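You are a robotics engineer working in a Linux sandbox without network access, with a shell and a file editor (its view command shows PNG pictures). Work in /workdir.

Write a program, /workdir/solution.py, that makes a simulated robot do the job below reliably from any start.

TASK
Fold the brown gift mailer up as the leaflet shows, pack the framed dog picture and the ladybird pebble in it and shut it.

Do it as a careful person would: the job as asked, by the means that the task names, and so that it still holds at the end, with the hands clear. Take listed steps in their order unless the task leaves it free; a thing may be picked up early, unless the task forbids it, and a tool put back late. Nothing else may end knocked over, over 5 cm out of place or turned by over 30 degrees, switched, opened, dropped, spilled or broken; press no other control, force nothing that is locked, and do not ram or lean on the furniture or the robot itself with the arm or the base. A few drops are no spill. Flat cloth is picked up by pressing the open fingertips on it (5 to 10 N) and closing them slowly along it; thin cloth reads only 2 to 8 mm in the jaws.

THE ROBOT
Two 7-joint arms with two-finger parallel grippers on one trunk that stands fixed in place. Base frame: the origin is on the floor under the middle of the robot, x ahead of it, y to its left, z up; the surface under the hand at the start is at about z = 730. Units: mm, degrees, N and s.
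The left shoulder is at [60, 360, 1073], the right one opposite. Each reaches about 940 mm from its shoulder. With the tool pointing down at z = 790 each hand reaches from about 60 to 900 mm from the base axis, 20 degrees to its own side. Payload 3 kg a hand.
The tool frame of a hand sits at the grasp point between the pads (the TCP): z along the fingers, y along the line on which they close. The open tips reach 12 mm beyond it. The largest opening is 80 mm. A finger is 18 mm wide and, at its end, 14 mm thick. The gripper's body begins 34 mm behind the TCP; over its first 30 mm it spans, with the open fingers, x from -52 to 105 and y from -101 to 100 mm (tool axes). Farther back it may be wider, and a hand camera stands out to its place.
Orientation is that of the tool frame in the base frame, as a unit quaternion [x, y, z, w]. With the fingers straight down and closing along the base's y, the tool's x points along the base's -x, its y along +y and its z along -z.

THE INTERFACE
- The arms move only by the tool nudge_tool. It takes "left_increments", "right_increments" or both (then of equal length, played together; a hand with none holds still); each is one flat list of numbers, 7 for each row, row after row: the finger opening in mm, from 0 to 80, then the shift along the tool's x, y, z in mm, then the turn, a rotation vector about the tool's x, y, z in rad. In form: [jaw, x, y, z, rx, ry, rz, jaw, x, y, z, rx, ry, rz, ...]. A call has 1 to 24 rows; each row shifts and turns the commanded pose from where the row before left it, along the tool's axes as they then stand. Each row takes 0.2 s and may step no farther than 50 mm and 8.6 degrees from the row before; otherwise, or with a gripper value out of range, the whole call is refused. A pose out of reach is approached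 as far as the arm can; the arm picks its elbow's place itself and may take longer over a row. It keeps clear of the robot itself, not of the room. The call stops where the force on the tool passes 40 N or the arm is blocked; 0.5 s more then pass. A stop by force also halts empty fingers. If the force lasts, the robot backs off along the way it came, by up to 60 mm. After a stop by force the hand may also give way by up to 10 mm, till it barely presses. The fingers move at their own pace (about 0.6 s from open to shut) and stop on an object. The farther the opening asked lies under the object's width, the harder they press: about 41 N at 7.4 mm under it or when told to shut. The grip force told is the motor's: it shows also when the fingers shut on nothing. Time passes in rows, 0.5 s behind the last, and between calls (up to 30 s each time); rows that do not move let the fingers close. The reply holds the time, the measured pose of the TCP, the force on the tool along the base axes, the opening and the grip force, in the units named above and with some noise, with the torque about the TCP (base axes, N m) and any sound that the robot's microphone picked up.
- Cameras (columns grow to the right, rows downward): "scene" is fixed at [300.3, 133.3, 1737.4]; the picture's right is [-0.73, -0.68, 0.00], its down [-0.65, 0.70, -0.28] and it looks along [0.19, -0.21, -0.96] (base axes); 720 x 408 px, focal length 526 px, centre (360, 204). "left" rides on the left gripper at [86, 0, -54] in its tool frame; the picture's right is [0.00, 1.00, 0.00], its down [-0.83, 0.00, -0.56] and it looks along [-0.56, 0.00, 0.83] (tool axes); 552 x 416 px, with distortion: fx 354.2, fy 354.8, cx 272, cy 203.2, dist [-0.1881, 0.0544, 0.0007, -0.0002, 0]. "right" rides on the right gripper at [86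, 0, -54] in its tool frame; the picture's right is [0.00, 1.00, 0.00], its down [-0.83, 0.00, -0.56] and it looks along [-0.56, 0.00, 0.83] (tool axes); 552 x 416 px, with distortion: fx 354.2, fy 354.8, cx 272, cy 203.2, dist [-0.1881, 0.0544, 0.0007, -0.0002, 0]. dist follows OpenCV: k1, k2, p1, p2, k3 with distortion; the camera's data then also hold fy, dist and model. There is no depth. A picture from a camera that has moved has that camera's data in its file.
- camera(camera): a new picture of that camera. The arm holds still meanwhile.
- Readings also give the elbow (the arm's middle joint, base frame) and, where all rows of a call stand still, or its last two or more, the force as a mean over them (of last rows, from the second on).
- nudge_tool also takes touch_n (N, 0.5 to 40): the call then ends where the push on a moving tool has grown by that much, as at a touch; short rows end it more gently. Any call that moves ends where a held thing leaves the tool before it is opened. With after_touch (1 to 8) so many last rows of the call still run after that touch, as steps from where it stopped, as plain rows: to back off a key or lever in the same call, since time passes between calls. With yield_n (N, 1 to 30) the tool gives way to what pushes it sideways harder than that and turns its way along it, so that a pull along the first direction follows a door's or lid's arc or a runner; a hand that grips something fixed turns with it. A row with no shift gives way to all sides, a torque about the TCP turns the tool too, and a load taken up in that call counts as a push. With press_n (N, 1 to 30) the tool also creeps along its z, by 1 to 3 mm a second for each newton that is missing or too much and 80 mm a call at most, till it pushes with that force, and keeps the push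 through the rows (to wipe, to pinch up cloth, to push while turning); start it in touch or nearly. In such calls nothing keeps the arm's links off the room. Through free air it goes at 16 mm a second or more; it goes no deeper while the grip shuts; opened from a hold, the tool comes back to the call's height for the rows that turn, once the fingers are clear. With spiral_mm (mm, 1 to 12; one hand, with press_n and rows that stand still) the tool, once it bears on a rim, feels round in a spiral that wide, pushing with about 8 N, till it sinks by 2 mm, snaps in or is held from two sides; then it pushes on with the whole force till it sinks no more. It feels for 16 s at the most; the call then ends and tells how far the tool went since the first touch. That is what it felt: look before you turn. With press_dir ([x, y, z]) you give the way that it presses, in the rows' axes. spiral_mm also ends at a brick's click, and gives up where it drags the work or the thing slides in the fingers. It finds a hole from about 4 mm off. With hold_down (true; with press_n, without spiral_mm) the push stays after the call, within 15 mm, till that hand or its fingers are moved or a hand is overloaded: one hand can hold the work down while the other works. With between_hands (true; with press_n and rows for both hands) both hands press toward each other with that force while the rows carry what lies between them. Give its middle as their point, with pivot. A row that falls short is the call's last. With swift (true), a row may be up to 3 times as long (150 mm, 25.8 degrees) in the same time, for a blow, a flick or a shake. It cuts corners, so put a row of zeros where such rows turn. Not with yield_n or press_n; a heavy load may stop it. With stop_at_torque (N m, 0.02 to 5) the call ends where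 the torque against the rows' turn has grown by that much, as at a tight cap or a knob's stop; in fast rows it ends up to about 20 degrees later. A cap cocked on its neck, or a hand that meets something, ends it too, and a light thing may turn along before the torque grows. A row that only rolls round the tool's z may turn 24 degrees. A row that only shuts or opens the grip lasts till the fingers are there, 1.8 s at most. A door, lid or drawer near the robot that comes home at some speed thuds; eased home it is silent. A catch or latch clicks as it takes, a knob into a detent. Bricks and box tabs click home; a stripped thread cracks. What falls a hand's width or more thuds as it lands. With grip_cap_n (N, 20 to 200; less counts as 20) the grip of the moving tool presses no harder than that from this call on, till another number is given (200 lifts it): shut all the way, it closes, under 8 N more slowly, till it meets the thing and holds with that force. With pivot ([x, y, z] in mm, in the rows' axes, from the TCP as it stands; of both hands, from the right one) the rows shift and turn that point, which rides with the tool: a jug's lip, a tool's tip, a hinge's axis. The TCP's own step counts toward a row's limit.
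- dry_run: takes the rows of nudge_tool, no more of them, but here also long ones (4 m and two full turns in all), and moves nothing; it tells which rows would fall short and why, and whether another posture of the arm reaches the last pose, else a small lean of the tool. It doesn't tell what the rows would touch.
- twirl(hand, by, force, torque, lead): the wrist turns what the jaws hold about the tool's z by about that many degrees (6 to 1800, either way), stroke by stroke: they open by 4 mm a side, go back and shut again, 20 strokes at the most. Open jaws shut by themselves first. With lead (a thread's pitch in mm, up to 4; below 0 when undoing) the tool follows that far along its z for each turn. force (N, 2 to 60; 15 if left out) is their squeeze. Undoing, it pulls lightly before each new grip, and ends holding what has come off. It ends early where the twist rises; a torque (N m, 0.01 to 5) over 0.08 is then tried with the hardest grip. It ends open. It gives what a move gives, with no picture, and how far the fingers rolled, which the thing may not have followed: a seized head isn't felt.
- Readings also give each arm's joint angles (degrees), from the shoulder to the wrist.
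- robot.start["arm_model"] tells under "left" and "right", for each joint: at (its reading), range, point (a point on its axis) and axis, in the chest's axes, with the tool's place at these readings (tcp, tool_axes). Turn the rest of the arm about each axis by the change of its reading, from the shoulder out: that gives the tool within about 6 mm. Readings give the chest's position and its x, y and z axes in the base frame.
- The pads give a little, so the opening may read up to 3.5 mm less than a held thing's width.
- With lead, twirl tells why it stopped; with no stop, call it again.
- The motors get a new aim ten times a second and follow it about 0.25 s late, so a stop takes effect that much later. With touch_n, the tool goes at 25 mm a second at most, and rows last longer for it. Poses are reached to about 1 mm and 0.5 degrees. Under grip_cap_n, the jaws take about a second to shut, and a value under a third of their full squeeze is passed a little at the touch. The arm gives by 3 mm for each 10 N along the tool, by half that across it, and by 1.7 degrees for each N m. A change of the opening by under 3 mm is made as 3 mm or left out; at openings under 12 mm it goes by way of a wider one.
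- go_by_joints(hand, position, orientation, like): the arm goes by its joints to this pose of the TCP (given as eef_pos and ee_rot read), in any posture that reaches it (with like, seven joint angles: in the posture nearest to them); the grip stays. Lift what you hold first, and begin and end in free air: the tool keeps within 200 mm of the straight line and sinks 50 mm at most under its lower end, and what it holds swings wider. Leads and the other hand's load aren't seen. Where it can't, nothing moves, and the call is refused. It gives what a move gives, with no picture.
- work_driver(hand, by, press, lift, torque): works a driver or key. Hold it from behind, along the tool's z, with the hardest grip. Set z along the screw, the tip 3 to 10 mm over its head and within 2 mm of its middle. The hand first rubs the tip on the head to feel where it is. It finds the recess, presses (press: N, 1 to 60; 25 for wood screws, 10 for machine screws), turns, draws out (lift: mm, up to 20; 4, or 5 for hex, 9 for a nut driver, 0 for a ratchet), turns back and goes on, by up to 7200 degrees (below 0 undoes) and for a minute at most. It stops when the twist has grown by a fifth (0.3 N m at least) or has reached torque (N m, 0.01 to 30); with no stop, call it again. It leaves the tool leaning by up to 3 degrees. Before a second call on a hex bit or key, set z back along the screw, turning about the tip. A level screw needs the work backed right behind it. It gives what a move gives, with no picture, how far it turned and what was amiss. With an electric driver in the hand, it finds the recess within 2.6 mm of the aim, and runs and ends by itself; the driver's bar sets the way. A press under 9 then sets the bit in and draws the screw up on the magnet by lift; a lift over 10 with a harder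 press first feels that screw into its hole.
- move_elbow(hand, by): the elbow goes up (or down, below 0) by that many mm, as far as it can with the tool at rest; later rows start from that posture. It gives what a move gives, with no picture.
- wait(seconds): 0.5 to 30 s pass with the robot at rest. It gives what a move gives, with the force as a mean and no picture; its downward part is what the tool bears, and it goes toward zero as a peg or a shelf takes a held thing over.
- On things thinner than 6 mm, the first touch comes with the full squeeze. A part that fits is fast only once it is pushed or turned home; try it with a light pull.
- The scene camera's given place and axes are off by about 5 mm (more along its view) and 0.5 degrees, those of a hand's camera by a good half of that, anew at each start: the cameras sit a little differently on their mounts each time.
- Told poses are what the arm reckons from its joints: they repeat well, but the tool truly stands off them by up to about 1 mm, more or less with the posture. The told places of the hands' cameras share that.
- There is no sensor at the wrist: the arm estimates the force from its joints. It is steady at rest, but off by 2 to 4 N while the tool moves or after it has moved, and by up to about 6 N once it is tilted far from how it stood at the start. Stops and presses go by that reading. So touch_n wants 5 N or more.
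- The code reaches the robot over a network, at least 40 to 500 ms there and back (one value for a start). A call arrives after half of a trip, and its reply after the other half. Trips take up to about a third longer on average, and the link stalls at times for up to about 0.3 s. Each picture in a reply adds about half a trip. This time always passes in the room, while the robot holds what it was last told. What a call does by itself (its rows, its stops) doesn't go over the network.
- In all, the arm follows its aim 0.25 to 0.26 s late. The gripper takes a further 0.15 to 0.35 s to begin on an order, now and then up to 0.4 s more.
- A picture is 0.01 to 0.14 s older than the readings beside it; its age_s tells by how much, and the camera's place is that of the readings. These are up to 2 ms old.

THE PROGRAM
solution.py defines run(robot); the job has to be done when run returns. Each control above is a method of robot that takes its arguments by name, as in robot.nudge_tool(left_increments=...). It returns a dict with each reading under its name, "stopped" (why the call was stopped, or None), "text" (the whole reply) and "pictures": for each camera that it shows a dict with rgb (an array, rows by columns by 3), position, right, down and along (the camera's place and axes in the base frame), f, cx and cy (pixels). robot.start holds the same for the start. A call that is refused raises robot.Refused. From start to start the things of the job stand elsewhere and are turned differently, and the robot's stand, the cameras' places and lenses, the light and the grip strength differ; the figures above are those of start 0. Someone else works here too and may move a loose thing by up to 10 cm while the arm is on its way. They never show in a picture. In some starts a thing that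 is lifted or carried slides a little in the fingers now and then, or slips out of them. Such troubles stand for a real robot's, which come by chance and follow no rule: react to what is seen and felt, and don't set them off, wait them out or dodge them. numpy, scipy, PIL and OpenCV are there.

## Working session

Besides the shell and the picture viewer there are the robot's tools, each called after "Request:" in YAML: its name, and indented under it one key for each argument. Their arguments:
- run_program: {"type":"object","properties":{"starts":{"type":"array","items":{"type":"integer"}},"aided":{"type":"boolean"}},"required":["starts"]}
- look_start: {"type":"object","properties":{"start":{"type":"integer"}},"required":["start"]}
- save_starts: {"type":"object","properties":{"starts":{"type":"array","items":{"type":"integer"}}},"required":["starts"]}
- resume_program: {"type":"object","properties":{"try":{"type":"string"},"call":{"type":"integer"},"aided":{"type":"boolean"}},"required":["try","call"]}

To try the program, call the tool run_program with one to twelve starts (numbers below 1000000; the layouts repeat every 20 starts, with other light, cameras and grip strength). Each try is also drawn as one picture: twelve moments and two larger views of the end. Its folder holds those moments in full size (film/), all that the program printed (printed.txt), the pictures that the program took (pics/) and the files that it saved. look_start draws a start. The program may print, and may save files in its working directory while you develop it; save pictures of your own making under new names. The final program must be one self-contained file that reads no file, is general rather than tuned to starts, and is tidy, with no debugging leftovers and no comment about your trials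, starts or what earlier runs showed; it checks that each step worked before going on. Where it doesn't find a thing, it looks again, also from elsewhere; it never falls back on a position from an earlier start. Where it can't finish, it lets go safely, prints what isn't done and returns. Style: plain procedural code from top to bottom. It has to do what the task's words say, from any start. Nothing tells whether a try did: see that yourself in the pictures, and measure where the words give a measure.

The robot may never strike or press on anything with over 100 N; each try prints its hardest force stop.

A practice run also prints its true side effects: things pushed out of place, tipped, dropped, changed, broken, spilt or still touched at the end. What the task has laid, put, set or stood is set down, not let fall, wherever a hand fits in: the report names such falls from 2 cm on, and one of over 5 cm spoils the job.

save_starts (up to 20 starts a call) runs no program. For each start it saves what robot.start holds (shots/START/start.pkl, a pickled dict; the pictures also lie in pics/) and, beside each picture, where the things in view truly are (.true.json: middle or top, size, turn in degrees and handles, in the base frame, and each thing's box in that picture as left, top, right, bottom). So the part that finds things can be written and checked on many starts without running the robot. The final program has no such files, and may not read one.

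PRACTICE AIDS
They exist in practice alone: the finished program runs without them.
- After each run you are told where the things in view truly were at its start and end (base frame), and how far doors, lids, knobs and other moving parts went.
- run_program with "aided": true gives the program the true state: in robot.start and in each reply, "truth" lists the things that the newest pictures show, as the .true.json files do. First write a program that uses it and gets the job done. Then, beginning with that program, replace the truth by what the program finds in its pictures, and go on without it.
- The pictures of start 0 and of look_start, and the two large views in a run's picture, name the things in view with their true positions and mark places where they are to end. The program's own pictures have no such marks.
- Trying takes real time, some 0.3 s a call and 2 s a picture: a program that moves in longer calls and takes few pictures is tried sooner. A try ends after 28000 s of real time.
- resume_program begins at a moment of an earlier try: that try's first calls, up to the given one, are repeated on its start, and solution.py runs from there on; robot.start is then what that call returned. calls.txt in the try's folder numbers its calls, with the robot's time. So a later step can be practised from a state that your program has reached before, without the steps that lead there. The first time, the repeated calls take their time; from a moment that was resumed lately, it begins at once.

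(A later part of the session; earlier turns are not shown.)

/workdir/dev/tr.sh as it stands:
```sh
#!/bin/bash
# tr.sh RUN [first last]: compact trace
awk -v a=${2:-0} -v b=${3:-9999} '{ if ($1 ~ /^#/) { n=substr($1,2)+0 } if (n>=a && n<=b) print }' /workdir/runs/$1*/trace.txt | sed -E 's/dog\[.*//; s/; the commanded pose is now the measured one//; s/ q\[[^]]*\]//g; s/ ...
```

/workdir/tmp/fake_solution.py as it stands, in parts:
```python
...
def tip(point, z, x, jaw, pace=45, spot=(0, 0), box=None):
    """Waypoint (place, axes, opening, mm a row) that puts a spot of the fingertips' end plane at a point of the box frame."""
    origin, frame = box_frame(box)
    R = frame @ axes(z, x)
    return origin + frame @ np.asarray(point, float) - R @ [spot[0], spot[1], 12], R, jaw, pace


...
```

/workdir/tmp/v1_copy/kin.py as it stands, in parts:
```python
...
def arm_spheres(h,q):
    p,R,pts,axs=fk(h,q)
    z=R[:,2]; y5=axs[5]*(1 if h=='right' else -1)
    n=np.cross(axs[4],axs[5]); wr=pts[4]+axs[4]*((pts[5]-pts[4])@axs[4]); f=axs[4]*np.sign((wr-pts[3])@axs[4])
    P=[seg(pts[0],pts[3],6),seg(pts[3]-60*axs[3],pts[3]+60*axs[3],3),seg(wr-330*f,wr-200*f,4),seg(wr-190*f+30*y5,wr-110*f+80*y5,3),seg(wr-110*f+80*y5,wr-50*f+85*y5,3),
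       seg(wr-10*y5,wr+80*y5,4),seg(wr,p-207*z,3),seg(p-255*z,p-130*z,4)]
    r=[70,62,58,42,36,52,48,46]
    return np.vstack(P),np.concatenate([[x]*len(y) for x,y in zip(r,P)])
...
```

```bash
cd /workdir/dev; W=230 ./tr.sh 058_start105 258 292; echo; W=230 ./tr.sh 058_start109 243 256
```

```text
#258 t626 go_by pack:1126>locate:561>retire:533>ready:206  |r tip[224.9 7.5 320.3] F[1 0 0] o79.4 g0  || T[444.  -2. 731.] y-92.0 t0 back=89 front=89 Lbackear=89 Lfrontear=89 Linner=90 Louter=90 Ltop=90 lid=5 Rtop=89 
#259 t627 go_by pack:1126>locate:561>retire:533>ready:206  |l tip[-224.3 -7. 320.1] F[ 1 -2 -2] o44.3 g0  || T[444.  -2. 731.] y-92.0 t0 Lbackear=89 Lfrontear=89 Linner=90 Louter=90 Ltop=90 lid=5 Rinner=90 Router=90 Rtop=89 
#260 t630 pack:1126>locate:561>retire:534  |r tip[224.9 7.7 320.3] F[1 0 0] o79.4 g0 |l tip[-225.5 -7.5 319.8] F[ 1 -2 -2] o80.0 g0  || T[444.  -2. 731.] y-92.0 t0 Lbackear=89 Lfrontear=89 Linner=90 Louter=90 Ltop=90 lid=5 Rinner=
#261 cam right pack:1126>locate:565 T[444.  -2. 731.] y-92.0 t0 Lbackear=89 Lfrontear=89 Linner=90 Louter=90 Ltop=90 lid=5 Rinner=90 Router=90 Rtop=89 
#262 cam left pack:1126>locate:565 T[444.  -2. 731.] y-92.0 t0 Lbackear=89 Lfrontear=89 Linner=90 Louter=90 Ltop=90 lid=5 Rinner=90 Router=90 Rtop=89 
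   fit 0.91 [443.4  -2.3 -92.1] lid=4 
#263 t634 pack:1134>fetch:1121>pick:623  |r tip[393.6 -18.9 84.8] F[1 0 2] o79.4 g0  || T[444.  -2. 731.] y-92.0 t0 Louter=90 Ltop=90 lid=5 Rbackear=89 Rfrontear=89 Rinner=90 Router=90 Rtop=89 
#264 cam right pack:1134>fetch:1121>pick:624 T[444.  -2. 731.] y-92.0 t0 Louter=90 Ltop=90 lid=5 Rbackear=89 Rfrontear=89 Rinner=90 Router=90 Rtop=89 
   thing picture [ 421.5 -395.1   -0.6]
#265 t636 pack:1134>fetch:1121>pick:630  |r tip[394.1 -17.8 39.9] F[ 1 -2 0] o79.4 g0  || T[444.  -2. 731.] y-92.0 t0 Louter=90 Ltop=90 lid=5 Rbackear=89 Rfrontear=89 Rinner=90 Router=90 Rtop=89 
#266 t639 pack:1134>fetch:1121>pick:632  |r tip[394.1 -19.9 4.1] F[ 1 -1 1] o54.9 g44  || T[444.  -2. 731.] y-92.0 t0 Louter=90 Ltop=90 lid=5 Rbackear=89 Rfrontear=89 Rinner=90 Router=90 Rtop=89 
#267 t640 pack:1134>fetch:1121>pick:634  |r tip[394.2 -19.9 18.8] F[ 0 -1 1] o54.9 g44  || T[444.  -2. 731.] y-92.0 t0 Louter=90 Ltop=90 lid=5 Rbackear=89 Rfrontear=89 Rinner=90 Router=90 Rtop=89 
#268 t644 pack:1136>lower_into_box:1091  |r tip[164.5 -34.1 85.4] F[ 1 -1 0] o54.6 g42  || T[444.  -2. 731.] y-92.0 t0 back=89 front=89 Linner=90 Ltop=90 lid=5 Rbackear=89 Rfrontear=89 Rinner=90 Router=90 Rtop=89 
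#269 t645 pack:1136>lower_into_box:1092>locate:561>retire:534  |l tip[-225.2 -8.4 319.8] F[ 1 -2 0] o80.0 g0  || T[444.  -2. 731.] y-92.0 t0 back=89 front=89 Linner=90 Ltop=90 lid=5 Rbackear=89 Rfrontear=89 Rinner=90 Router=90 Rto
#270 cam left pack:1136>lower_into_box:1092>locate:565 T[444.  -2. 731.] y-92.0 t0 back=89 front=89 Linner=90 Ltop=90 lid=5 Rbackear=89 Rfrontear=89 Rinner=90 Router=90 Rtop=89 
   fit 0.89 [443.2  -1.7 -91.9] lid=4 
#271 t647 pack:1136>lower_into_box:1093  |r tip[ 19.9 -34.3 84.8] F[ 1 -1 1] o54.6 g42  || T[449.  92. 731.] y-94.0 t0 back=89 front=89 Linner=90 Ltop=90 lid=5 Rbackear=89 Rfrontear=89 Rinner=91 Router=90 Rtop=89 
#272 cam right pack:1136>lower_into_box:1094>slide_in_hand:1356>slide_in_hand:654 T[449.  92. 731.] y-94.0 t0 back=89 front=89 Linner=90 Ltop=90 lid=5 Rbackear=89 Rfrontear=89 Rinner=91 Router=90 Rtop=89 
#273 t650 pack:1140  |r tip[240.3 -34.5 85.1] F[ 0 -1 -1] o54.6 g42  || T[449.  92. 731.] y-94.0 t0 Linner=90 Louter=90 Ltop=90 lid=5 Rbackear=89 Rfrontear=89 Rinner=91 Router=90 Rtop=89 
#274 t654 pack:1141>put_down:641  |r tip[394.8 -21. 18.9] F[0 0 2] o54.6 g43  || T[449.  92. 731.] y-94.0 t0 back=89 front=89 Lbackear=89 Lfrontear=89 Linner=90 Louter=90 Ltop=90 lid=5 
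#275 t655 pack:1141>put_down:642>feel:196  |r tip[395.1 -21.7 13.7] F[ 1 -2 1] o54.6 g42 STOP row 4 (right hand): the force on the tool changed by as much as was asked; the commanded pose now lies on the row's line, as far  || T[4
#276 t658 pack:1141>put_down:644  |r tip[394. -20.2 84.3] F[ 0 -1 1] o79.7 g0  || T[449.  92. 731.] y-94.0 t0 back=89 front=89 Lbackear=89 Lfrontear=89 Linner=90 Louter=90 Ltop=90 lid=5 
#277 cam right pack:1141>put_down:645 T[449.  92. 731.] y-94.0 t0 back=89 front=89 Lbackear=89 Lfrontear=89 Linner=90 Louter=90 Ltop=90 lid=5 
   thing picture [ 424.  -395.9  179.3]
#278 t661 go_by pack:1141>put_down:646>retire:533>ready:206  |r tip[224.7 7.3 320.4] F[ 1 -1 0] o79.7 g0  || T[449.  92. 731.] y-94.0 t0 back=89 front=89 Lbackear=89 Lfrontear=89 Linner=90 Louter=90 Ltop=90 lid=5 Rtop=89 
#279 t662 pack:1141>put_down:646>retire:534  |r tip[225. 6.8 319.4] F[ 1 -1 0] o79.7 g0  || T[449.  92. 731.] y-94.0 t0 back=89 front=89 Lbackear=89 Lfrontear=89 Linner=90 Louter=90 Ltop=90 lid=5 Rtop=89 
TROUBLE 10 pack the picture call 279 the picture hangs askew in the fingers ['pack:1136', 'lower_into_box:1094', 'slide_in_hand:1356', 'slide_in_hand:661']
#280 cam scene  T[449.  92. 731.] y-94.0 t0 back=89 front=89 Linner=90 Louter=90 Ltop=90 lid=5 Rfrontear=89 Rinner=91 Router=90 Rtop=89 
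#281 t664 pack:1126>locate:561>retire:534  |r tip[225. 6.8 319.6] F[ 1 -1 0] o79.7 g0 |l tip[-224.9 -7.6 319.8] F[ 1 -3 -1] o80.0 g0  || T[449.  92. 731.] y-94.0 t0 back=89 front=89 Linner=90 Louter=90 Ltop=90 lid=5 Rfrontear=89 R
#282 cam right pack:1126>locate:565 T[449.  92. 731.] y-94.0 t0 back=89 front=89 Lbackear=89 Lfrontear=89 Linner=90 Louter=90 Ltop=90 lid=5 Rtop=89 
#283 cam left pack:1126>locate:565 T[449.  92. 731.] y-94.0 t0 back=89 front=89 Lbackear=89 Lfrontear=89 Linner=90 Louter=90 Ltop=90 lid=5 Rtop=89 
   fit 0.37 [448.   63.1 -94.6] lid=6 
   fit 0.85 [448.9  92.2 -93.8] lid=5 
#284 t669 pack:1134>fetch:1120>place_mailer:799>grab_front:775  |r tip[ 59.3 -54.2 164.2] F[ 1 -2 3] o59.8 g0 STOP row 9 (right hand): the force on the tool passed its limit at 40 N (the readings are from after the stop); the comm
TROUBLE 10 pack the picture call 284 row 9 (right hand): the force on the tool passed its limit at 40 N (the readings are from after the stop); the commande ['pack:1134', 'fetch:1120', 'place_mailer:799', 'grab_front:775']
#285 cam scene  T[453.  98. 732.] y-95.0 t0 back=89 front=89 Ltop=90 lid=8 Rbackear=89 Rfrontear=89 Rinner=91 Router=90 Rtop=89 
#286 t672 let_go:1278  |r tip[ 58.7 -53.7 224.6] F[2 0 0] o69.8 g0  || T[453.  98. 731.] y-95.0 t0 back=89 front=89 Ltop=90 lid=7 Rbackear=89 Rfrontear=89 Rinner=91 Router=90 Rtop=89 
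#287 t674 let_go:1278  |r tip[ 58.8 -53.6 294.9] F[1 0 0] o69.8 g0  || T[453.  98. 731.] y-95.0 t0 back=89 front=89 Ltop=90 lid=7 Rbackear=89 Rfrontear=89 Rinner=91 Router=90 Rtop=89 
#288 t676 go_by pack:1126>locate:561>retire:533>ready:206  |r tip[267.3 17.4 320. ] F[1 0 1] o69.8 g0  || T[453.  98. 731.] y-95.0 t0 back=89 front=89 Lbackear=89 Lfrontear=89 Linner=90 Louter=90 Ltop=90 lid=7 Rtop=89 
#289 t678 pack:1126>locate:561>retire:534  |r tip[265.7 17.8 320.1] F[ 1 -1 1] o79.7 g0 |l tip[-183. -11.9 319.9] F[ 2 -2 -1] o80.0 g0  || T[453.  98. 731.] y-95.0 t0 front=89 Lbackear=89 Lfrontear=89 Linner=90 Louter=90 Ltop=90 l
#290 cam right pack:1126>locate:565 T[453.  98. 731.] y-95.0 t0 back=89 front=89 Lfrontear=89 Linner=90 Louter=90 Ltop=90 lid=7 Router=90 Rtop=89 
#291 cam left pack:1126>locate:565 T[453.  98. 731.] y-95.0 t0 back=89 front=89 Lfrontear=89 Linner=90 Louter=90 Ltop=90 lid=7 Router=90 Rtop=89 
   fit 0.89 [452.1  97.2 -95.3] lid=8 
#292 t682 pack:1134>fetch:1120>place_mailer:799>grab_front:775  |r tip[ 37.9 -59.3 76.3] F[ 1 -2 8] o59.8 g0  || T[492. 112. 778.] y-96.0 t65 back=91 front=91 Lfrontear=89 Linner=84 lid=84 Rbackear=89 Rfrontear=89 Rinner=84 Rwing=

#243 t595 go_by pack:1126>locate:561>retire:533>ready:206  |l tip[-224.5 -1.2 319.7] F[0 0 0] o44.4 g0  || T[446.  -2. 731.] y-91.0 t0 Lfrontear=89 Linner=90 Louter=90 Ltop=90 lid=5 Rbackear=89 Rinner=90 Router=90 Rtop=89 
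#244 t596 pack:1126>locate:561>retire:534  |r tip[225. 1.4 320.1] F[-1 1 1] o79.5 g0 |l tip[-225.8 -1.4 319.7] F[0 0 0] o80.0 g0  || T[446.  -2. 731.] y-91.0 t0 Linner=90 Louter=90 Ltop=90 lid=5 Rbackear=89 Rfrontear=89 Rinner=90 
#245 cam right pack:1126>locate:565 T[446.  -2. 731.] y-91.0 t0 Linner=90 Louter=90 Ltop=90 lid=5 Rbackear=89 Rfrontear=89 Rinner=90 Router=90 Rtop=89 
#246 cam left pack:1126>locate:565 T[446.  -2. 731.] y-91.0 t0 Linner=90 Louter=90 Ltop=90 lid=5 Rbackear=89 Rfrontear=89 Rinner=90 Router=90 Rtop=89 
   fit 0.88 [445.8  -1.2 -91.2] lid=5 
#247 t601 pack:1134>fetch:1121>pick:623  |r tip[394.4 -28.8 84.9] F[-1 1 0] o79.5 g0  || T[446.  -2. 731.] y-91.0 t0 Louter=90 Ltop=90 lid=5 Rbackear=89 Rfrontear=89 Rinner=90 Router=90 Rtop=89 
#248 cam right pack:1134>fetch:1121>pick:624 T[446.  -2. 731.] y-91.0 t0 Louter=90 Ltop=90 lid=5 Rbackear=89 Rfrontear=89 Rinner=90 Router=90 Rtop=89 
   thing picture [ 421.2 -394.8    0.1]
#249 t603 pack:1134>fetch:1121>pick:630  |r tip[394.4 -28.2 39.4] F[-1 1 1] o79.5 g0  || T[446.  -2. 731.] y-91.0 t0 Louter=90 Ltop=90 lid=5 Rbackear=89 Rfrontear=89 Rinner=90 Router=90 Rtop=89 
#250 t605 pack:1134>fetch:1121>pick:632  |r tip[394.9 -29.5 16.1] F[1 0 1] o79.6 g0 STOP row 4 (right hand): the force on the tool passed its limit at 40 N (the readings are from after the stop); the commanded pose is  || T[446.  
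TROUBLE 10 pack the picture call 250 row 4 (right hand): the force on the tool passed its limit at 40 N (the readings are from after the stop); the commande ['pack:1134', 'fetch:1121', 'pick:632']
#251 cam scene  T[446.  -2. 731.] y-91.0 t0 Linner=90 Louter=90 Ltop=90 lid=5 Rbackear=89 Rfrontear=89 Rinner=90 Router=90 Rtop=89 
#252 t608 let_go:1278  |r tip[394.6 -29.8 75.7] F[-1 1 0] o79.5 g0  || T[446.  -2. 731.] y-91.0 t0 Linner=90 Louter=90 Ltop=90 lid=5 Rbackear=89 Rfrontear=89 Rinner=90 Router=90 Rtop=89 
#253 t610 let_go:1278  |r tip[395. -28.4 146.3] F[0 0 0] o79.5 g0  || T[446.  -2. 731.] y-91.0 t0 Linner=90 Louter=90 Ltop=90 lid=5 Rbackear=89 Rfrontear=89 Rinner=90 Router=90 Rtop=89 
#254 t612 go_by pack:1126>locate:561>retire:533>ready:206  |r tip[224.7 4.3 319.7] F[0 0 0] o79.5 g0  || T[446.  -2. 731.] y-91.0 t0 back=89 Linner=90 Louter=90 Ltop=90 lid=5 Rbackear=89 Rfrontear=89 Rinner=90 Router=90 Rtop=89 
#255 t613 pack:1126>locate:561>retire:534  |r tip[224.9 4.5 319.5] F[0 0 0] o79.5 g0 |l tip[-224.6 -4.4 320. ] F[-1 0 1] o80.0 g0  || T[446.  -2. 731.] y-91.0 t0 back=89 Linner=90 Louter=90 Ltop=90 lid=5 Rbackear=89 Rfrontear=89 R
#256 cam right pack:1126>locate:565 T[446.  -2. 731.] y-91.0 t0 Lfrontear=89 Linner=90 Louter=90 Ltop=90 lid=5 Rbackear=89 Rinner=90 Router=90 Rtop=89 
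```

```bash
cd /workdir/dev; grep -n "== 15" /workdir/runs/058_start109/trace.txt; awk '/== 15/{f=1} f' /workdir/runs/058_start109/trace.txt | sed -E 's/\|\|.*//' | cut -c1-330 | head -14; grep -n "forearm" /workdir/runs/058_start109/calls.txt | cut -c1-500 | head -3; for k in 100 101 103 107 110 114 115; do awk '/== 15/{f=1} f' /workdir/runs/058_start$k/trace.txt | grep "go_by shut_lid:12..>ready" | head -1 | sed -E 's/\|\|.*//' | cut -c1-200; done
```

```text
460:== 15 shut the lid from call 382
== 15 shut the lid from call 382
#383 t884 nudge shut_lid:1235>locate:561>retire:534  |r tip[224.7 2.6 319.6] F[0 0 0] o80.0 g0 q[ 21 -25 -5 147 7 56 -77] |l tip[-224.6 -2.3 319.5] F[ 2 -1 0] o79.5 g0 q[ 20 -25 -4 146 7 57 -77]  
#384 cam right shut_lid:1235>locate:565>photo:299 T[446.  -2. 731.] y-91.0 t0 Lfrontear=89 Linner=90 Lwing=95 Louter=90 Ltop=89 lid=5 Rbackear=89 Rinner=91 Rwing=96 Router=90 Rtop=88 tuck=60 dog[449, -26, 741]/3/0 pebble[437, 21, 743]/-3/0
#385 cam left shut_lid:1235>locate:565>photo:299 T[446.  -2. 731.] y-91.0 t0 Lfrontear=89 Linner=90 Lwing=95 Louter=90 Ltop=89 lid=5 Rbackear=89 Rinner=91 Rwing=96 Router=90 Rtop=88 tuck=60 dog[449, -26, 741]/3/0 pebble[437, 21, 743]/-3/0
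   fit 0.79 [445.9  -1.  -90.6] lid=5 tuck=62 Rwing=95 Lwing=95 
#386 t889 go_by shut_lid:1242>ready:206  |l tip[-197. 85.1 144.5] F[ 1 -2 0] o79.5 g0 q[ -37 44 52 107 -2 79 -173] STOP stopped (left hand): the arm was blocked (forearm on something outside); the commanded pose is now the measured one 
TROUBLE 15 shut the lid call 386 stopped (left hand): the arm was blocked (forearm on something outside); the commanded pose is now the measured one ['shut_lid:1242', 'ready:211']
#387 cam scene  T[446.  -2. 731.] y-91.0 t0 back=89 front=90 Lbackear=89 Lfrontear=89 Linner=90 Lwing=95 Louter=90 Ltop=89 lid=5 Rwing=96 tuck=60 dog[449, -26, 741]/3/0 pebble[437, 21, 743]/-3/0
#388 t892 nudge let_go:1278  |l tip[-218. 123.4 186.1] F[ 0 -2 3] o79.5 g0 q[ -36 45 51 97 -2 88 -172]  
#389 t894 nudge let_go:1278  |l tip[-218.1 123.1 255.3] F[ 3 -2 2] o79.5 g0 q[ -38 40 55 95 1 95 -171]  
#390 t897 go_by shut_lid:1235>locate:561>retire:533>ready:206  |l tip[-225. -2.3 320. ] F[ 1 -1 0] o79.5 g0 q[ 20 -25 -4 146 7 56 -77]  
#391 t898 nudge shut_lid:1235>locate:561>retire:534  |r tip[224.6 2.4 319.7] F[ 1 -1 0] o80.0 g0 q[ 21 -25 -5 147 7 56 -77] |l tip[-225.1 -2.1 319.8] F[ 1 -1 0] o79.5 g0 q[ 20 -25 -4 146 7 56 -77]  
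#392 cam right shut_lid:1235>locate:565>photo:299 T[446.  -2. 731.] y-91.0 t0 Linner=90 Lwing=95 Louter=90 Ltop=89 lid=5 Rbackear=89 Rfrontear=89 Rinner=91 Rwing=96 Router=90 Rtop=88 tuck=60 dog[449, -26, 741]/3/0 pebble[437, 21, 743]/-3/0
#393 cam left shut_lid:1235>locate:565>photo:299 T[446.  -2. 731.] y-91.0 t0 Linner=90 Lwing=95 Louter=90 Ltop=89 lid=5 Rbackear=89 Rfrontear=89 Rinner=91 Rwing=96 Router=90 Rtop=88 tuck=60 dog[449, -26, 741]/3/0 pebble[437, 21, 743]/-3/0
#335 t697 go_by shut_lid:1242>ready:206  |l tip[-197. 85.4 145.2] F[ 1 -1 2] o79.9 g0 q[ -13 30 23 110 19 80 -188]  
#352 t867 go_by shut_lid:1242>ready:206  |l tip[-197.5 85. 145.4] F[ 1 3 -1] o80.0 g0 q[ -22 35 34 108 11 80 -184]  
#378 t778 go_by shut_lid:1242>ready:206  |l tip[-197.2 85.7 144.5] F[3 1 2] o79.8 g0 q[ -35 42 48 108 1 79 -176]  
#343 t758 go_by shut_lid:1242>ready:206  |l tip[-197.4 85.8 144.8] F[ 1 -2 0] o79.8 g0 q[ -37 44 52 108 -2 79 -173]  
#341 t747 go_by shut_lid:1242>ready:206  |l tip[-197.6 85.9 144.6] F[ 0 1 -1] o80.0 g0 q[ -34 41 47 108 2 79 -176]  
#351 t791 go_by shut_lid:1242>ready:206  |l tip[-197.2 85.2 145.1] F[-2 -1 -1] o79.9 g0 q[ -34 47 49 100 -2 83 -174]  
#319 t711 go_by shut_lid:1242>ready:206  |l tip[-197.3 85.1 144.9] F[-2 -4 -1] o79.9 g0 q[ -36 45 52 106 -3 80 -174]  
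```

View /workdir/runs/058_start109/film.png

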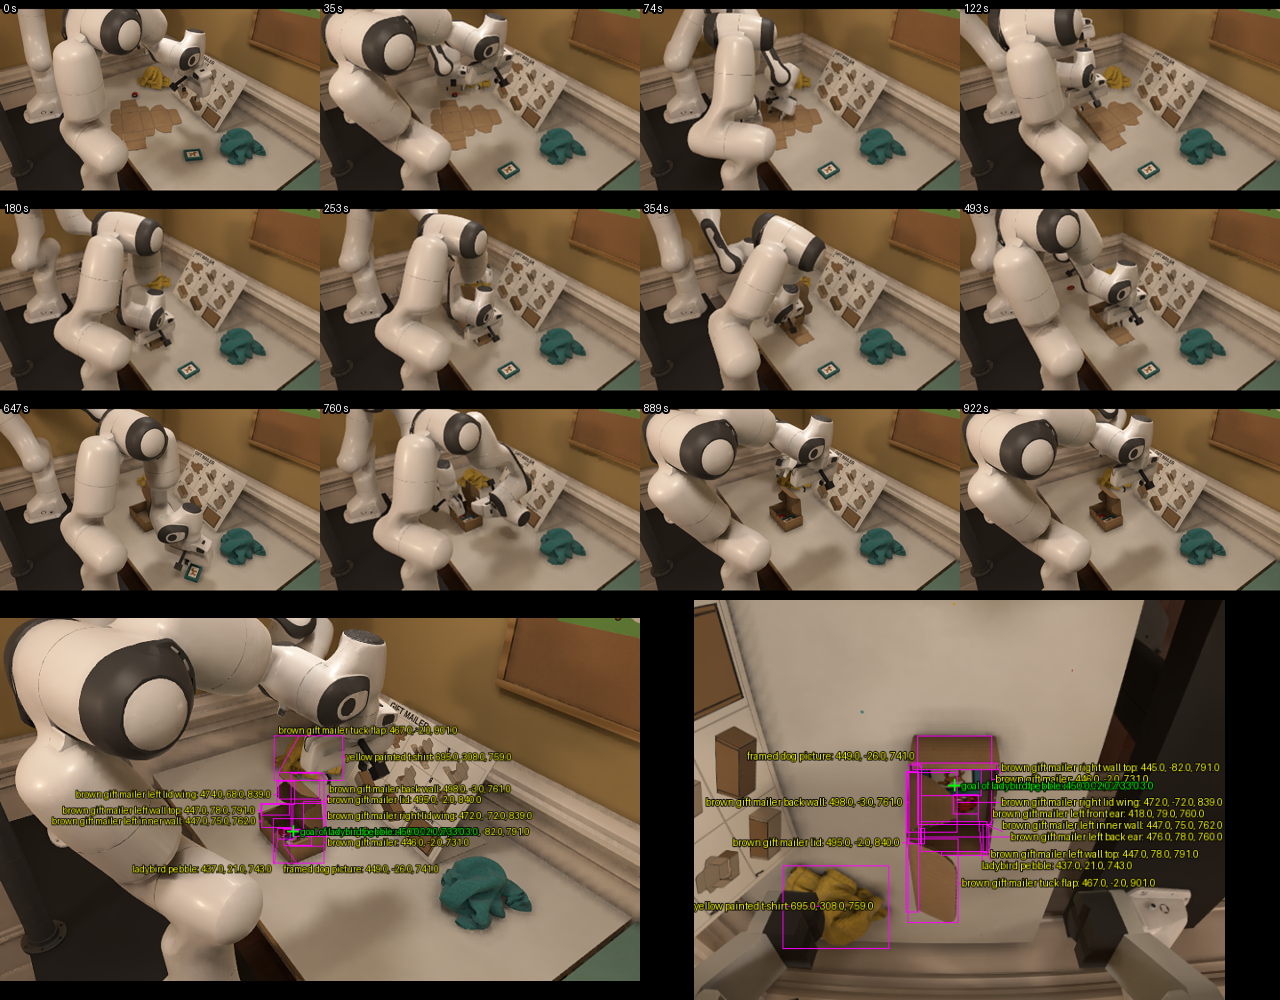

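```bash
cd /workdir/dev; cat kin.py | head -60; cat fake.py
```

```text
"""Offline arm kinematics, hand and mailer geometry."""
import numpy as np, pickle
from scipy.spatial.transform import Rotation as Rot
AM=pickle.load(open('/workdir/shots/0/start.pkl','rb'))['arm_model']
CH=np.array([0,0,1073.2])
A={h:{k:np.array(v,float) for k,v in AM[h].items()} for h in AM}
def _r(a,t):
    K=np.array([[0,-a[2],a[1]],[a[2],0,-a[0]],[-a[1],a[0],0]]); return np.eye(3)+np.sin(t)*K+(1-np.cos(t))*K@K
for h in A: A[h]['axis']/=np.linalg.norm(A[h]['axis'],axis=1)[:,None]
def fk(h,q):
    m=A[h]; R=np.eye(3); t=CH.copy(); pts=[]; axs=[]
    for i in range(7):
        p=R@m['point'][i]+t; a=R@m['axis'][i]; pts.append(p); axs.append(a)
        Ri=_r(a,np.radians(q[i]-m['at'][i])); t=Ri@(t-p)+p; R=Ri@R
    return R@m['tcp']+t, R@m['tool_axes'].T, np.array(pts), np.array(axs)
def ik(h,q,p,R,it=30):
    q=np.array(q,float); lo,hi=A[h]['range'].T
    for k in range(it):
        pc,Rc,pts,axs=fk(h,q)
        e=np.r_[(p-pc)/300,Rot.from_matrix(R@Rc.T).as_rotvec()]
        if np.linalg.norm(e)<2e-4: break
        J=np.vstack([np.cross(axs,pc-pts).T/300,axs.T])
        w=np.ones(7)
        for _ in range(3):
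            Jw=J*w; dq=w*(Jw.T@np.linalg.solve(Jw@Jw.T+1e-4*np.eye(6),e))
            qn=q+np.degrees(dq); bad=((qn<lo)|(qn>hi))&(w>0)
            if not bad.any(): break
            w[bad]=0
        s=min(1,0.3/max(1e-9,np.abs(dq).max()))
        q=np.clip(q+np.degrees(dq)*s,lo,hi)
    return q,np.linalg.norm(e)
def margin(h,q):
    lo,hi=A[h]['range'].T; m=np.minimum(q-lo,hi-q); return m.min(),int(m.argmin())+1
def seg(a,b,n): return a+(b-a)*np.linspace(0,1,n)[:,None]
def arm_spheres(h,q):
    p,R,pts,axs=fk(h,q)
    z=R[:,2]; y5=axs[5]*(1 if h=='right' else -1)
    n=np.cross(axs[4],axs[5]); wr=pts[4]+axs[4]*((pts[5]-pts[4])@axs[4]); f=axs[4]*np.sign((wr-pts[3])@axs[4])
    P=[seg(pts[0],pts[3],6),seg(pts[3]-60*axs[3],pts[3]+60*axs[3],3),seg(wr-330*f,wr-200*f,4),seg(wr-190*f+30*y5,wr-110*f+80*y5,3),seg(wr-110*f+80*y5,wr-50*f+85*y5,3),
       seg(wr-10*y5,wr+80*y5,4),seg(wr,p-207*z,3),seg(p-255*z,p-130*z,4)]
    r=[70,62,58,42,36,52,48,46]
    return np.vstack(P),np.concatenate([[x]*len(y) for x,y in zip(r,P)])
def hand_boxes(jaw):
    j=jaw/2
    B=[((0,0,-52),(23,102,17)),((0,0,-88),(28,101,22)),((-41,0,-63),(11,18,19)),((92,0,-66),(17,15,17)),((57,0,-84),(30,6,12)),((0,0,-180),(43,43,75))]
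    for s in (1,-1):
        B+=[((0,s*(j+7),3),(9,7,9)),((0,s*(j+12),-11),(10,8,5)),((0,s*(j+17),-25),(10.5,9.5,10))]
    return np.array([b[0] for b in B],float),np.array([b[1] for b in B],float)
NAMES=['body','body','block','camera','rod','wrist','tip+','fing+','fing+','tip-','fing-','fing-']
def hand_dist(P,p,R,jaw):
    c,s=hand_boxes(jaw); Q=(P-p)@R
    d=np.abs(Q[:,None,:]-c)-s
    D=np.linalg.norm(np.maximum(d,0),axis=2)+np.minimum(d.max(2),0)
    k=5; rr=np.hypot(Q[:,0],Q[:,1])-44; zz=np.abs(Q[:,2]+180)-75
    D[:,k]=np.hypot(np.maximum(rr,0),np.maximum(zz,0))+np.minimum(np.maximum(rr,zz),0)
    return D
def hand_points(p,R,jaw):
    c,s=hand_boxes(jaw); out=[]
    for k,(ci,si) in enumerate(zip(c,s)):
        if k==5:
"""Kinematic stand-in: python3 fake.py START  (runs ../solution.py, reports conflicts)."""
import os, sys, json, pickle, numpy as np, io, contextlib
from kin import *
import model
class Fake:
    class Refused(Exception): pass
    def __init__(s,start,mailer=None):
        s.start=pickle.load(open(f'/workdir/shots/{start}/start.pkl','rb'))
        s.q={h:np.array(s.start[h+'_joint angles']) for h in ('left','right')}
        if os.environ.get('Q'):
            v=np.array(os.environ['Q'].split(),float); s.q={'left':v[:7],'right':v[7:]}
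        s.jaw={'left':80.,'right':80.}
        s.cmd={h:fk(h,s.q[h])[:2] for h in s.q}
        seen={}
        for c in ('scene','left','right'):
            for t in json.load(open(f'/workdir/shots/{start}/pics/000_{c}.true.json'))['things']: seen[t['name']]=t
        if mailer: seen['brown gift mailer'].update(centre=[mailer[0],mailer[1],731],yaw=mailer[2])
        if os.environ.get('FROM'):
            d=json.load(open(os.environ['FROM']))
        s.worst={}; s.quiet=False; s.rows=0; s.segs=[]; s.cur={}; s.truth=list(seen.values()); s.n=0; s.G=None; s.extra=None; s.start={**s.start,**{k:v for k,v in s.reply().items() if k!='pictures'}}
    def reply(s):
        r={'stopped':None,'text':'heard: click','truth':s.truth,'pictures':{},'time':0}
        for h in s.q:
            p,R=fk(h,s.q[h])[:2]
            r.update({h+'_eef_pos':list(p),h+'_ee_rot':list(Rot.from_matrix(R).as_quat()),h+'_ft_force':[0,0,0],h+'_opening':s.jaw[h],h+'_joint angles':list(s.q[h]),h+'_grasp_force':0})
        return r
    def nudge_tool(s,left_increments=None,right_increments=None,**kw):
        s.n+=1
        inc={h:np.reshape(v,(-1,7)) for h,v in (('left',left_increments),('right',right_increments)) if v is not None}
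        n=len(next(iter(inc.values()))); worst={}
        s.rows+=n
        def low(k,v,i,x=''):
            if k not in worst or v<worst[k][0]: worst[k]=(v,i+1,x)
        for i in range(n):
            for h,a in inc.items():
                p,R=s.cmd[h]; row=a[i]
                assert np.linalg.norm(row[1:4])<=50 and np.linalg.norm(row[4:])<=np.radians(8.6)
                s.cmd[h]=(p+R@row[1:4],R@Rot.from_rotvec(row[4:]).as_matrix()); s.jaw[h]=row[0]
                s.q[h],e=ik(h,s.q[h],*s.cmd[h]); low(h+' ik',-e*300,i); m=margin(h,s.q[h]); low(h+' joint',m[0],i,m[1])
                p,R=s.cmd[h]; P=hand_points(p,R,s.jaw[h]); body=P[((P-p)@R[:,2])<-30]; low(h+' table',body[:,2].min()-730,i)
            for h in s.cur:
                s.cur[h].append(s.cmd[h]+(s.jaw[h],s.q[OTHER[h]].copy(),s.jaw[OTHER[h]]))
            low('wall',wall_gap(s.q['left']),i)
            g,gh=arms_gap(s.q,s.jaw); low('arms',g,i); low('hands',gh,i,PARTS[0])
            ang=s.G.get('ANG')
            if ang is not None:
                o,M=s.G['box_frame']()
                for h in s.q:
                    p,R=s.cmd[h]
                    for d,k,part in model.clear(M.T@(p-o),M.T@R,s.jaw[h],ang):
                        if d<8 and part and not part.startswith(('tip','fing')): low(h+' '+part+'/'+k+' pan',d,i)
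        for k,v in worst.items(): s.worst[k.split()[-1]]=min(s.worst.get(k.split()[-1],(999,)),(round(float(v[0])),k,v[2]))
        if s.quiet: return s.reply()
        lim={'wall':15,'ik':-1,'joint':6,'table':6,'arms':int(os.environ.get('ARMS',45)),'hands':12,'pan':8}
        bad={k:(round(float(v[0])),)+v[1:] for k,v in worst.items() if v[0]<lim.get(k.split()[-1],2)}
        bad={k:v for k,v in bad.items() if not (k=='arms' and v[0]>=30 or k=='hands' and v[0]>=3)}
        if bad or os.environ.get('V')=='2':
            import traceback
            ln=[f'{f.name}:{f.lineno}' for f in traceback.extract_stack() if f.filename.endswith('solution.py') and f.name!='go'][:3]
            print('call',s.n,ln[-2:],bad,*[s.q[h].round().astype(int).tolist() for h in inc],file=sys.stderr)
        return s.reply()
    def go_by_joints(s,hand,position,orientation,like):
        s.n+=1; h=hand; p=np.array(position); R=Rot.from_quat(orientation).as_matrix()
        q,e=nearest(h,like,p,R); q0=s.q[h].copy(); p0=fk(h,q0)[0]; bad={}
        if e>0.003: print('call',s.n,'joints refused',file=sys.stderr); raise s.Refused()
        dev=0; gap=(999,999); low=999; pan=(999,)
        for t in np.linspace(0,1,12):
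            s.q[h]=q0+(q-q0)*t; pp,RR=fk(h,s.q[h])[:2]; dev=max(dev,np.linalg.norm(pp-p0-(p-p0)*t))
            gap=np.minimum(gap,arms_gap(s.q,s.jaw)); low=min(low,hand_points(pp,RR,s.jaw[h])[:,2].min()-730)
            if s.G.get('ANG') is not None:
                o,M=s.G['box_frame'](); pan=min(pan,model.clear(M.T@(pp-o),M.T@RR,s.jaw[h],s.G['ANG'])[0])
        s.cmd[h]=(p,R)
        import traceback
        s.cur[h]=[(p,R,s.jaw[h],s.q[OTHER[h]].copy(),s.jaw[OTHER[h]])]
        s.segs.append((h,[f.name for f in traceback.extract_stack() if f.filename.endswith('solution.py')][-2],list(like),s.cur[h]))
        if wall_gap(s.q['left'])<15: print('call',s.n,'wall',wall_gap(s.q['left']),file=sys.stderr)
        s.worst['jgap']=min(s.worst.get('jgap',(999,)),(round(gap[1]),)); s.worst['jlow']=min(s.worst.get('jlow',(999,)),(round(low),))
        if s.quiet: pass
        elif os.environ.get('V') or gap[0]<50 or gap[1]<25 or low<40 or pan[0]<25: print('call',s.n,'joints',h,q.round().astype(int),'swing',round(np.abs(q-q0).max()),'dev',round(dev),'gap',np.round(gap),'low',round(low),pan,file=sys.stderr)
        return s.reply()
    def camera(s,camera): return s.reply()
    def wait(s,seconds): return s.reply()
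EDGE={**dict.fromkeys((2,5,8,9,18,19),240),**dict.fromkeys((0,1,3,7,11,12,13,15,17),290),**dict.fromkeys((4,10,16),340),6:395,14:395}
if __name__=='__main__':
    k=int(sys.argv[1]); r=Fake(k); first,last=[int(v) for v in os.environ.get('STEPS','0 99').split()]
    src=''.join(open(f).read() for f in 'a_lib.py b_see.py c_look.py d_fold.py e_side.py f_pack.py g_run.py'.split())
    open('/workdir/tmp/fake_solution.py','w').write(src)
    G={}; exec(compile(src,'solution.py','exec'),G); r.G=G; S=G['S']; T={t['name']:t for t in r.truth}
    m=T['brown gift mailer']; M=[float(x) for x in sys.argv[2:5]] or [*m['centre'][:2],m['yaw']]
    def thing(views,name,floor=0):
        if S.get('put') is not None: return S.pop('put')
        if floor: return None
        if S['things'].get(name) is not None: return S['things'][name]
        t=[x for n,x in T.items() if name in n][0]; return np.array([*t['centre'][:2],t['yaw']])
    fp=G['free_place']
    def free_place(s,name): S['put']=fp(s,name); return S['put']
    G.update(photo=lambda s:None,search_mailer=lambda v:G['set_box'](*M),fit_mailer=lambda *a,**k:1,scan_fold=lambda v,n,a:S['folds'][n],table_edge=lambda v:EDGE[k],find_thing=thing,require=lambda *a:None,free_place=free_place,slide_in_hand=lambda *a:0)
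    G['begin'](r); done=G['steps']()
    if first:
        S['edge']=EDGE[k]; S['things']={n:np.array([EDGE[k]+180,y,0.]) for n,y in (('picture',-395),('pebble',395))}
        S['folds'].update(front=75*(first>3),back=80*(first>4)); G['set_box'](*(G['work_place']() if first>4 else M))
        if first>8: S['locked'].add('front')
    if os.environ.get('X'):
        G['DEV']={}; exec(compile(open(os.environ['X']).read(),'solution.py','exec'),G); G['exp'](); done=[]
    for i,(what,step,*arg) in enumerate(done):
        if first<=i<=last:
            try: step(*arg)
            except G['Trouble'] as e: print('TROUBLE',what,e); break
    pickle.dump(r.segs,open('/workdir/tmp/segs_%s.pkl'%k,'wb'))
    print('start',k,'calls',r.n,'rows',r.rows)
```

```bash
cd /workdir/dev; sed -n 60,112p kin.py; cat > /workdir/tmp/elb.py <<'EOF'
import re,sys,glob,numpy as np
sys.path.insert(0,'/workdir/dev')
from kin import *
W={}
for run in sorted(sum([glob.glob('/workdir/runs/%s*'%a) for a in sys.argv[1:]],[])):
    step=''
    for l in open(run+'/trace.txt'):
        if l.startswith('=='): step=' '.join(l.split()[1:5])
        m=re.search(r'\|l tip[^|]* q\[([^\]]*)\]',l)
        if m:
            q=np.array(m.group(1).split(),float); P,r=arm_spheres('left',q); k=(P[:,1]+r).argmax()
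            v=(round((P[:,1]+r).max()),run[-3:],l.split()[0],l.split()[3][:40],P[k].round().tolist(),q.astype(int).tolist())
            W.setdefault(step,[]).append(v)
for s,v in W.items():
    print(s,*sorted(v)[-1])
print(*[v for v in W['15 shut the lid'] if 'ready' in v[3] and v[0]>500],sep='\n')
EOF
python3 /workdir/tmp/elb.py 058
```

```text
        if k==5:
            t=np.linspace(0,6.28,17); out.append(np.array([[44*np.cos(a),44*np.sin(a),z] for a in t for z in (-110,-140,-180,-220)])); continue
        g=np.stack(np.meshgrid(*[np.linspace(-x,x,max(2,int(x/7)+1)) for x in si]),-1).reshape(-1,3)
        out.append(ci+g[(np.abs(g)>=si-1e-6).sum(1)>=1])
    return p+np.vstack(out)@R.T
PARTS=['']
def arms_gap(qs,jaws):
    F={h:fk(h,qs[h]) for h in qs}; SP={h:arm_spheres(h,qs[h]) for h in qs}
    a,b=SP['left'],SP['right']
    g=(np.linalg.norm(a[0][:,None]-b[0],axis=2)-a[1][:,None]-b[1]).min()
    for h,o in (('left','right'),('right','left')):
        g=min(g,25+(hand_dist(SP[o][0],F[h][0],F[h][1],jaws[h]).min(1)-SP[o][1]).min())
    D1=hand_dist(hand_points(F['left'][0],F['left'][1],jaws['left']),F['right'][0],F['right'][1],jaws['right']).min(0)
    D2=hand_dist(hand_points(F['right'][0],F['right'][1],jaws['right']),F['left'][0],F['left'][1],jaws['left']).min(0)
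    global PARTS; PARTS[0]='L'+NAMES[D2.argmin()]+'-R'+NAMES[D1.argmin()]
    return g,min(D1.min(),D2.min())
def track(h,q,p,R):
    p0,R0=fk(h,q)[:2]; rv=Rot.from_matrix(R0.T@R).as_rotvec()
    n=int(max(np.linalg.norm(p-p0)/45,np.linalg.norm(rv)/0.14))+1
    for i in range(1,n+1): q,e=ik(h,q,p0+(p-p0)*i/n,R0@Rot.from_rotvec(rv*i/n).as_matrix())
    return q,e
def nullvec(h,q):
    pc,Rc,pts,axs=fk(h,q); J=np.vstack([np.cross(axs,pc-pts).T/300,axs.T]); return np.linalg.svd(J)[2][-1]
def family(h,q,p,R,step=6):
    """postures along the self-motion through q"""
    out=[q]
    for sg in (1,-1):
        c=q.copy(); n0=sg*nullvec(h,q); part=[]
        for _ in range(70):
            n=nullvec(h,c); n*=np.sign(n@n0); n0=n
            c2,e=ik(h,c+step*n,p,R)
            if e>1e-3 or margin(h,c2)[0]<0.5 or np.linalg.norm(c2-c)<1: break
            c=c2; part.append(c)
        out=out+part if sg==1 else part[::-1]+out
    return out
def nearest(h,like,p,R):
    like=np.array(like,float); best=None; rng=np.random.default_rng(0)
    for k in range(6):
        q,e=ik(h,like+(k>0)*rng.normal(0,25,7),p,R,80)
        if e>1e-3: continue
        for _ in range(40):
            n=nullvec(h,q); t=np.clip((like-q)@n,-8,8)
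            if abs(t)<0.3: break
            q2,e2=ik(h,q+t*n,p,R)
            if e2>1e-3: break
            q=q2
        if best is None or np.linalg.norm(q-like)<np.linalg.norm(best-like): best=q
        if k>=1 and np.linalg.norm(best-like)<50: break
    return (best,0) if best is not None else (like,1)

OTHER={'left':'right','right':'left'}
def wall_gap(q):
    P,r=arm_spheres('left',q); return 577-(P[:,1]+r).max()
0 find the mailer 502 101 #4 survey:582 [77.0, 440.0, 1395.0] [29, -16, -14, 138, 5, 56, -78]
2 move the pebble 509 103 #28 set_aside:680>put_down:646>retire:534 [30.0, 447.0, 1392.0] [19, -23, -9, 144, 5, 57, -83]
3 fold the front 518 103 #73 fold_front:761>check_fold:573>locate:561 [38.0, 456.0, 1390.0] [24, -22, -15, 143, 3, 57, -81]
4 raise the back 519 103 #84 raise_back:835>place_mailer:805>locate:5 [25.0, 457.0, 1389.0] [26, -26, -9, 148, 4, 56, -74]
5 crease the back 509 110 #87 crease_back:876>locate:561>retire:534 [19.0, 447.0, 1391.0] [21, -26, -5, 148, 7, 56, -76]
6 fold the right 510 115 #120 fold_ears:965>locate:561>retire:534 [21.0, 448.0, 1391.0] [22, -26, -5, 147, 7, 57, -77]
7 fold the left 510 115 #131 fold_ears:960>hold_front:913>locate:561> [21.0, 448.0, 1391.0] [22, -26, -5, 147, 7, 56, -77]
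8 lock the left 511 100 #191 fold_side:1050>close_side:1021>ready:206 [113.0, 449.0, 1389.0] [48, -10, -40, 162, 31, 26, -18]
9 lock the right 508 110 #207 fold_side:1042>locate:561>retire:533>rea [20.0, 446.0, 1391.0] [21, -26, -4, 147, 7, 56, -76]
10 pack the picture 514 105 #289 pack:1126>locate:561>retire:534 [8.0, 452.0, 1388.0] [18, -27, -8, 148, 5, 58, -82]
11 pack the pebble 574 115 #258 pack:1145>look_into_box:1071 [101.0, 512.0, 1366.0] [65, -25, -46, 153, -25, 48, 36]
12 fold the tuck 508 115 #277 fold_tuck:1193>check_fold:573>locate:561 [20.0, 446.0, 1391.0] [21, -26, -4, 147, 7, 56, -76]
13 fold the right 510 114 #327 fold_wing:1219>check_fold:573>locate:561 [49.0, 448.0, 1393.0] [26, -21, -11, 142, 5, 56, -77]
14 fold the left 538 114 #336 fold_wing:1210>ready:206 [588.0, 492.0, 917.0] [6, 34, -17, 119, 87, 102, 27]
15 shut the lid 577 107 #353 shut_lid:1253 [307.0, 515.0, 1233.0] [-38, 44, 53, 108, -2, 79, -173]
(525, '101', '#352', 'shut_lid:1242>ready:206', [304.0, 463.0, 1274.0], [-22, 35, 34, 108, 11, 80, -184])
(568, '103', '#378', 'shut_lid:1242>ready:206', [306.0, 506.0, 1241.0], [-35, 42, 48, 108, 1, 79, -176])
(574, '107', '#343', 'shut_lid:1242>ready:206', [309.0, 512.0, 1232.0], [-37, 44, 52, 108, -2, 79, -173])
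(574, '109', '#386', 'shut_lid:1242>ready:206', [309.0, 512.0, 1232.0], [-37, 44, 52, 107, -2, 79, -173])
(574, '109', '#394', 'shut_lid:1242>ready:206', [309.0, 512.0, 1232.0], [-37, 44, 52, 107, -2, 79, -172])
(574, '109', '#402', 'shut_lid:1242>ready:206', [309.0, 512.0, 1232.0], [-37, 44, 52, 107, -2, 79, -173])
(564, '110', '#341', 'shut_lid:1242>ready:206', [305.0, 502.0, 1246.0], [-34, 41, 47, 108, 2, 79, -176])
(570, '114', '#351', 'shut_lid:1242>ready:206', [321.0, 508.0, 1216.0], [-34, 47, 49, 100, -2, 83, -174])
(571, '115', '#319', 'shut_lid:1242>ready:206', [313.0, 509.0, 1227.0], [-36, 45, 52, 106, -3, 80, -174])
(521, '115', '#336', 'shut_lid:1242>ready:206', [327.0, 459.0, 1245.0], [-21, 41, 38, 100, 4, 84, -181])
```

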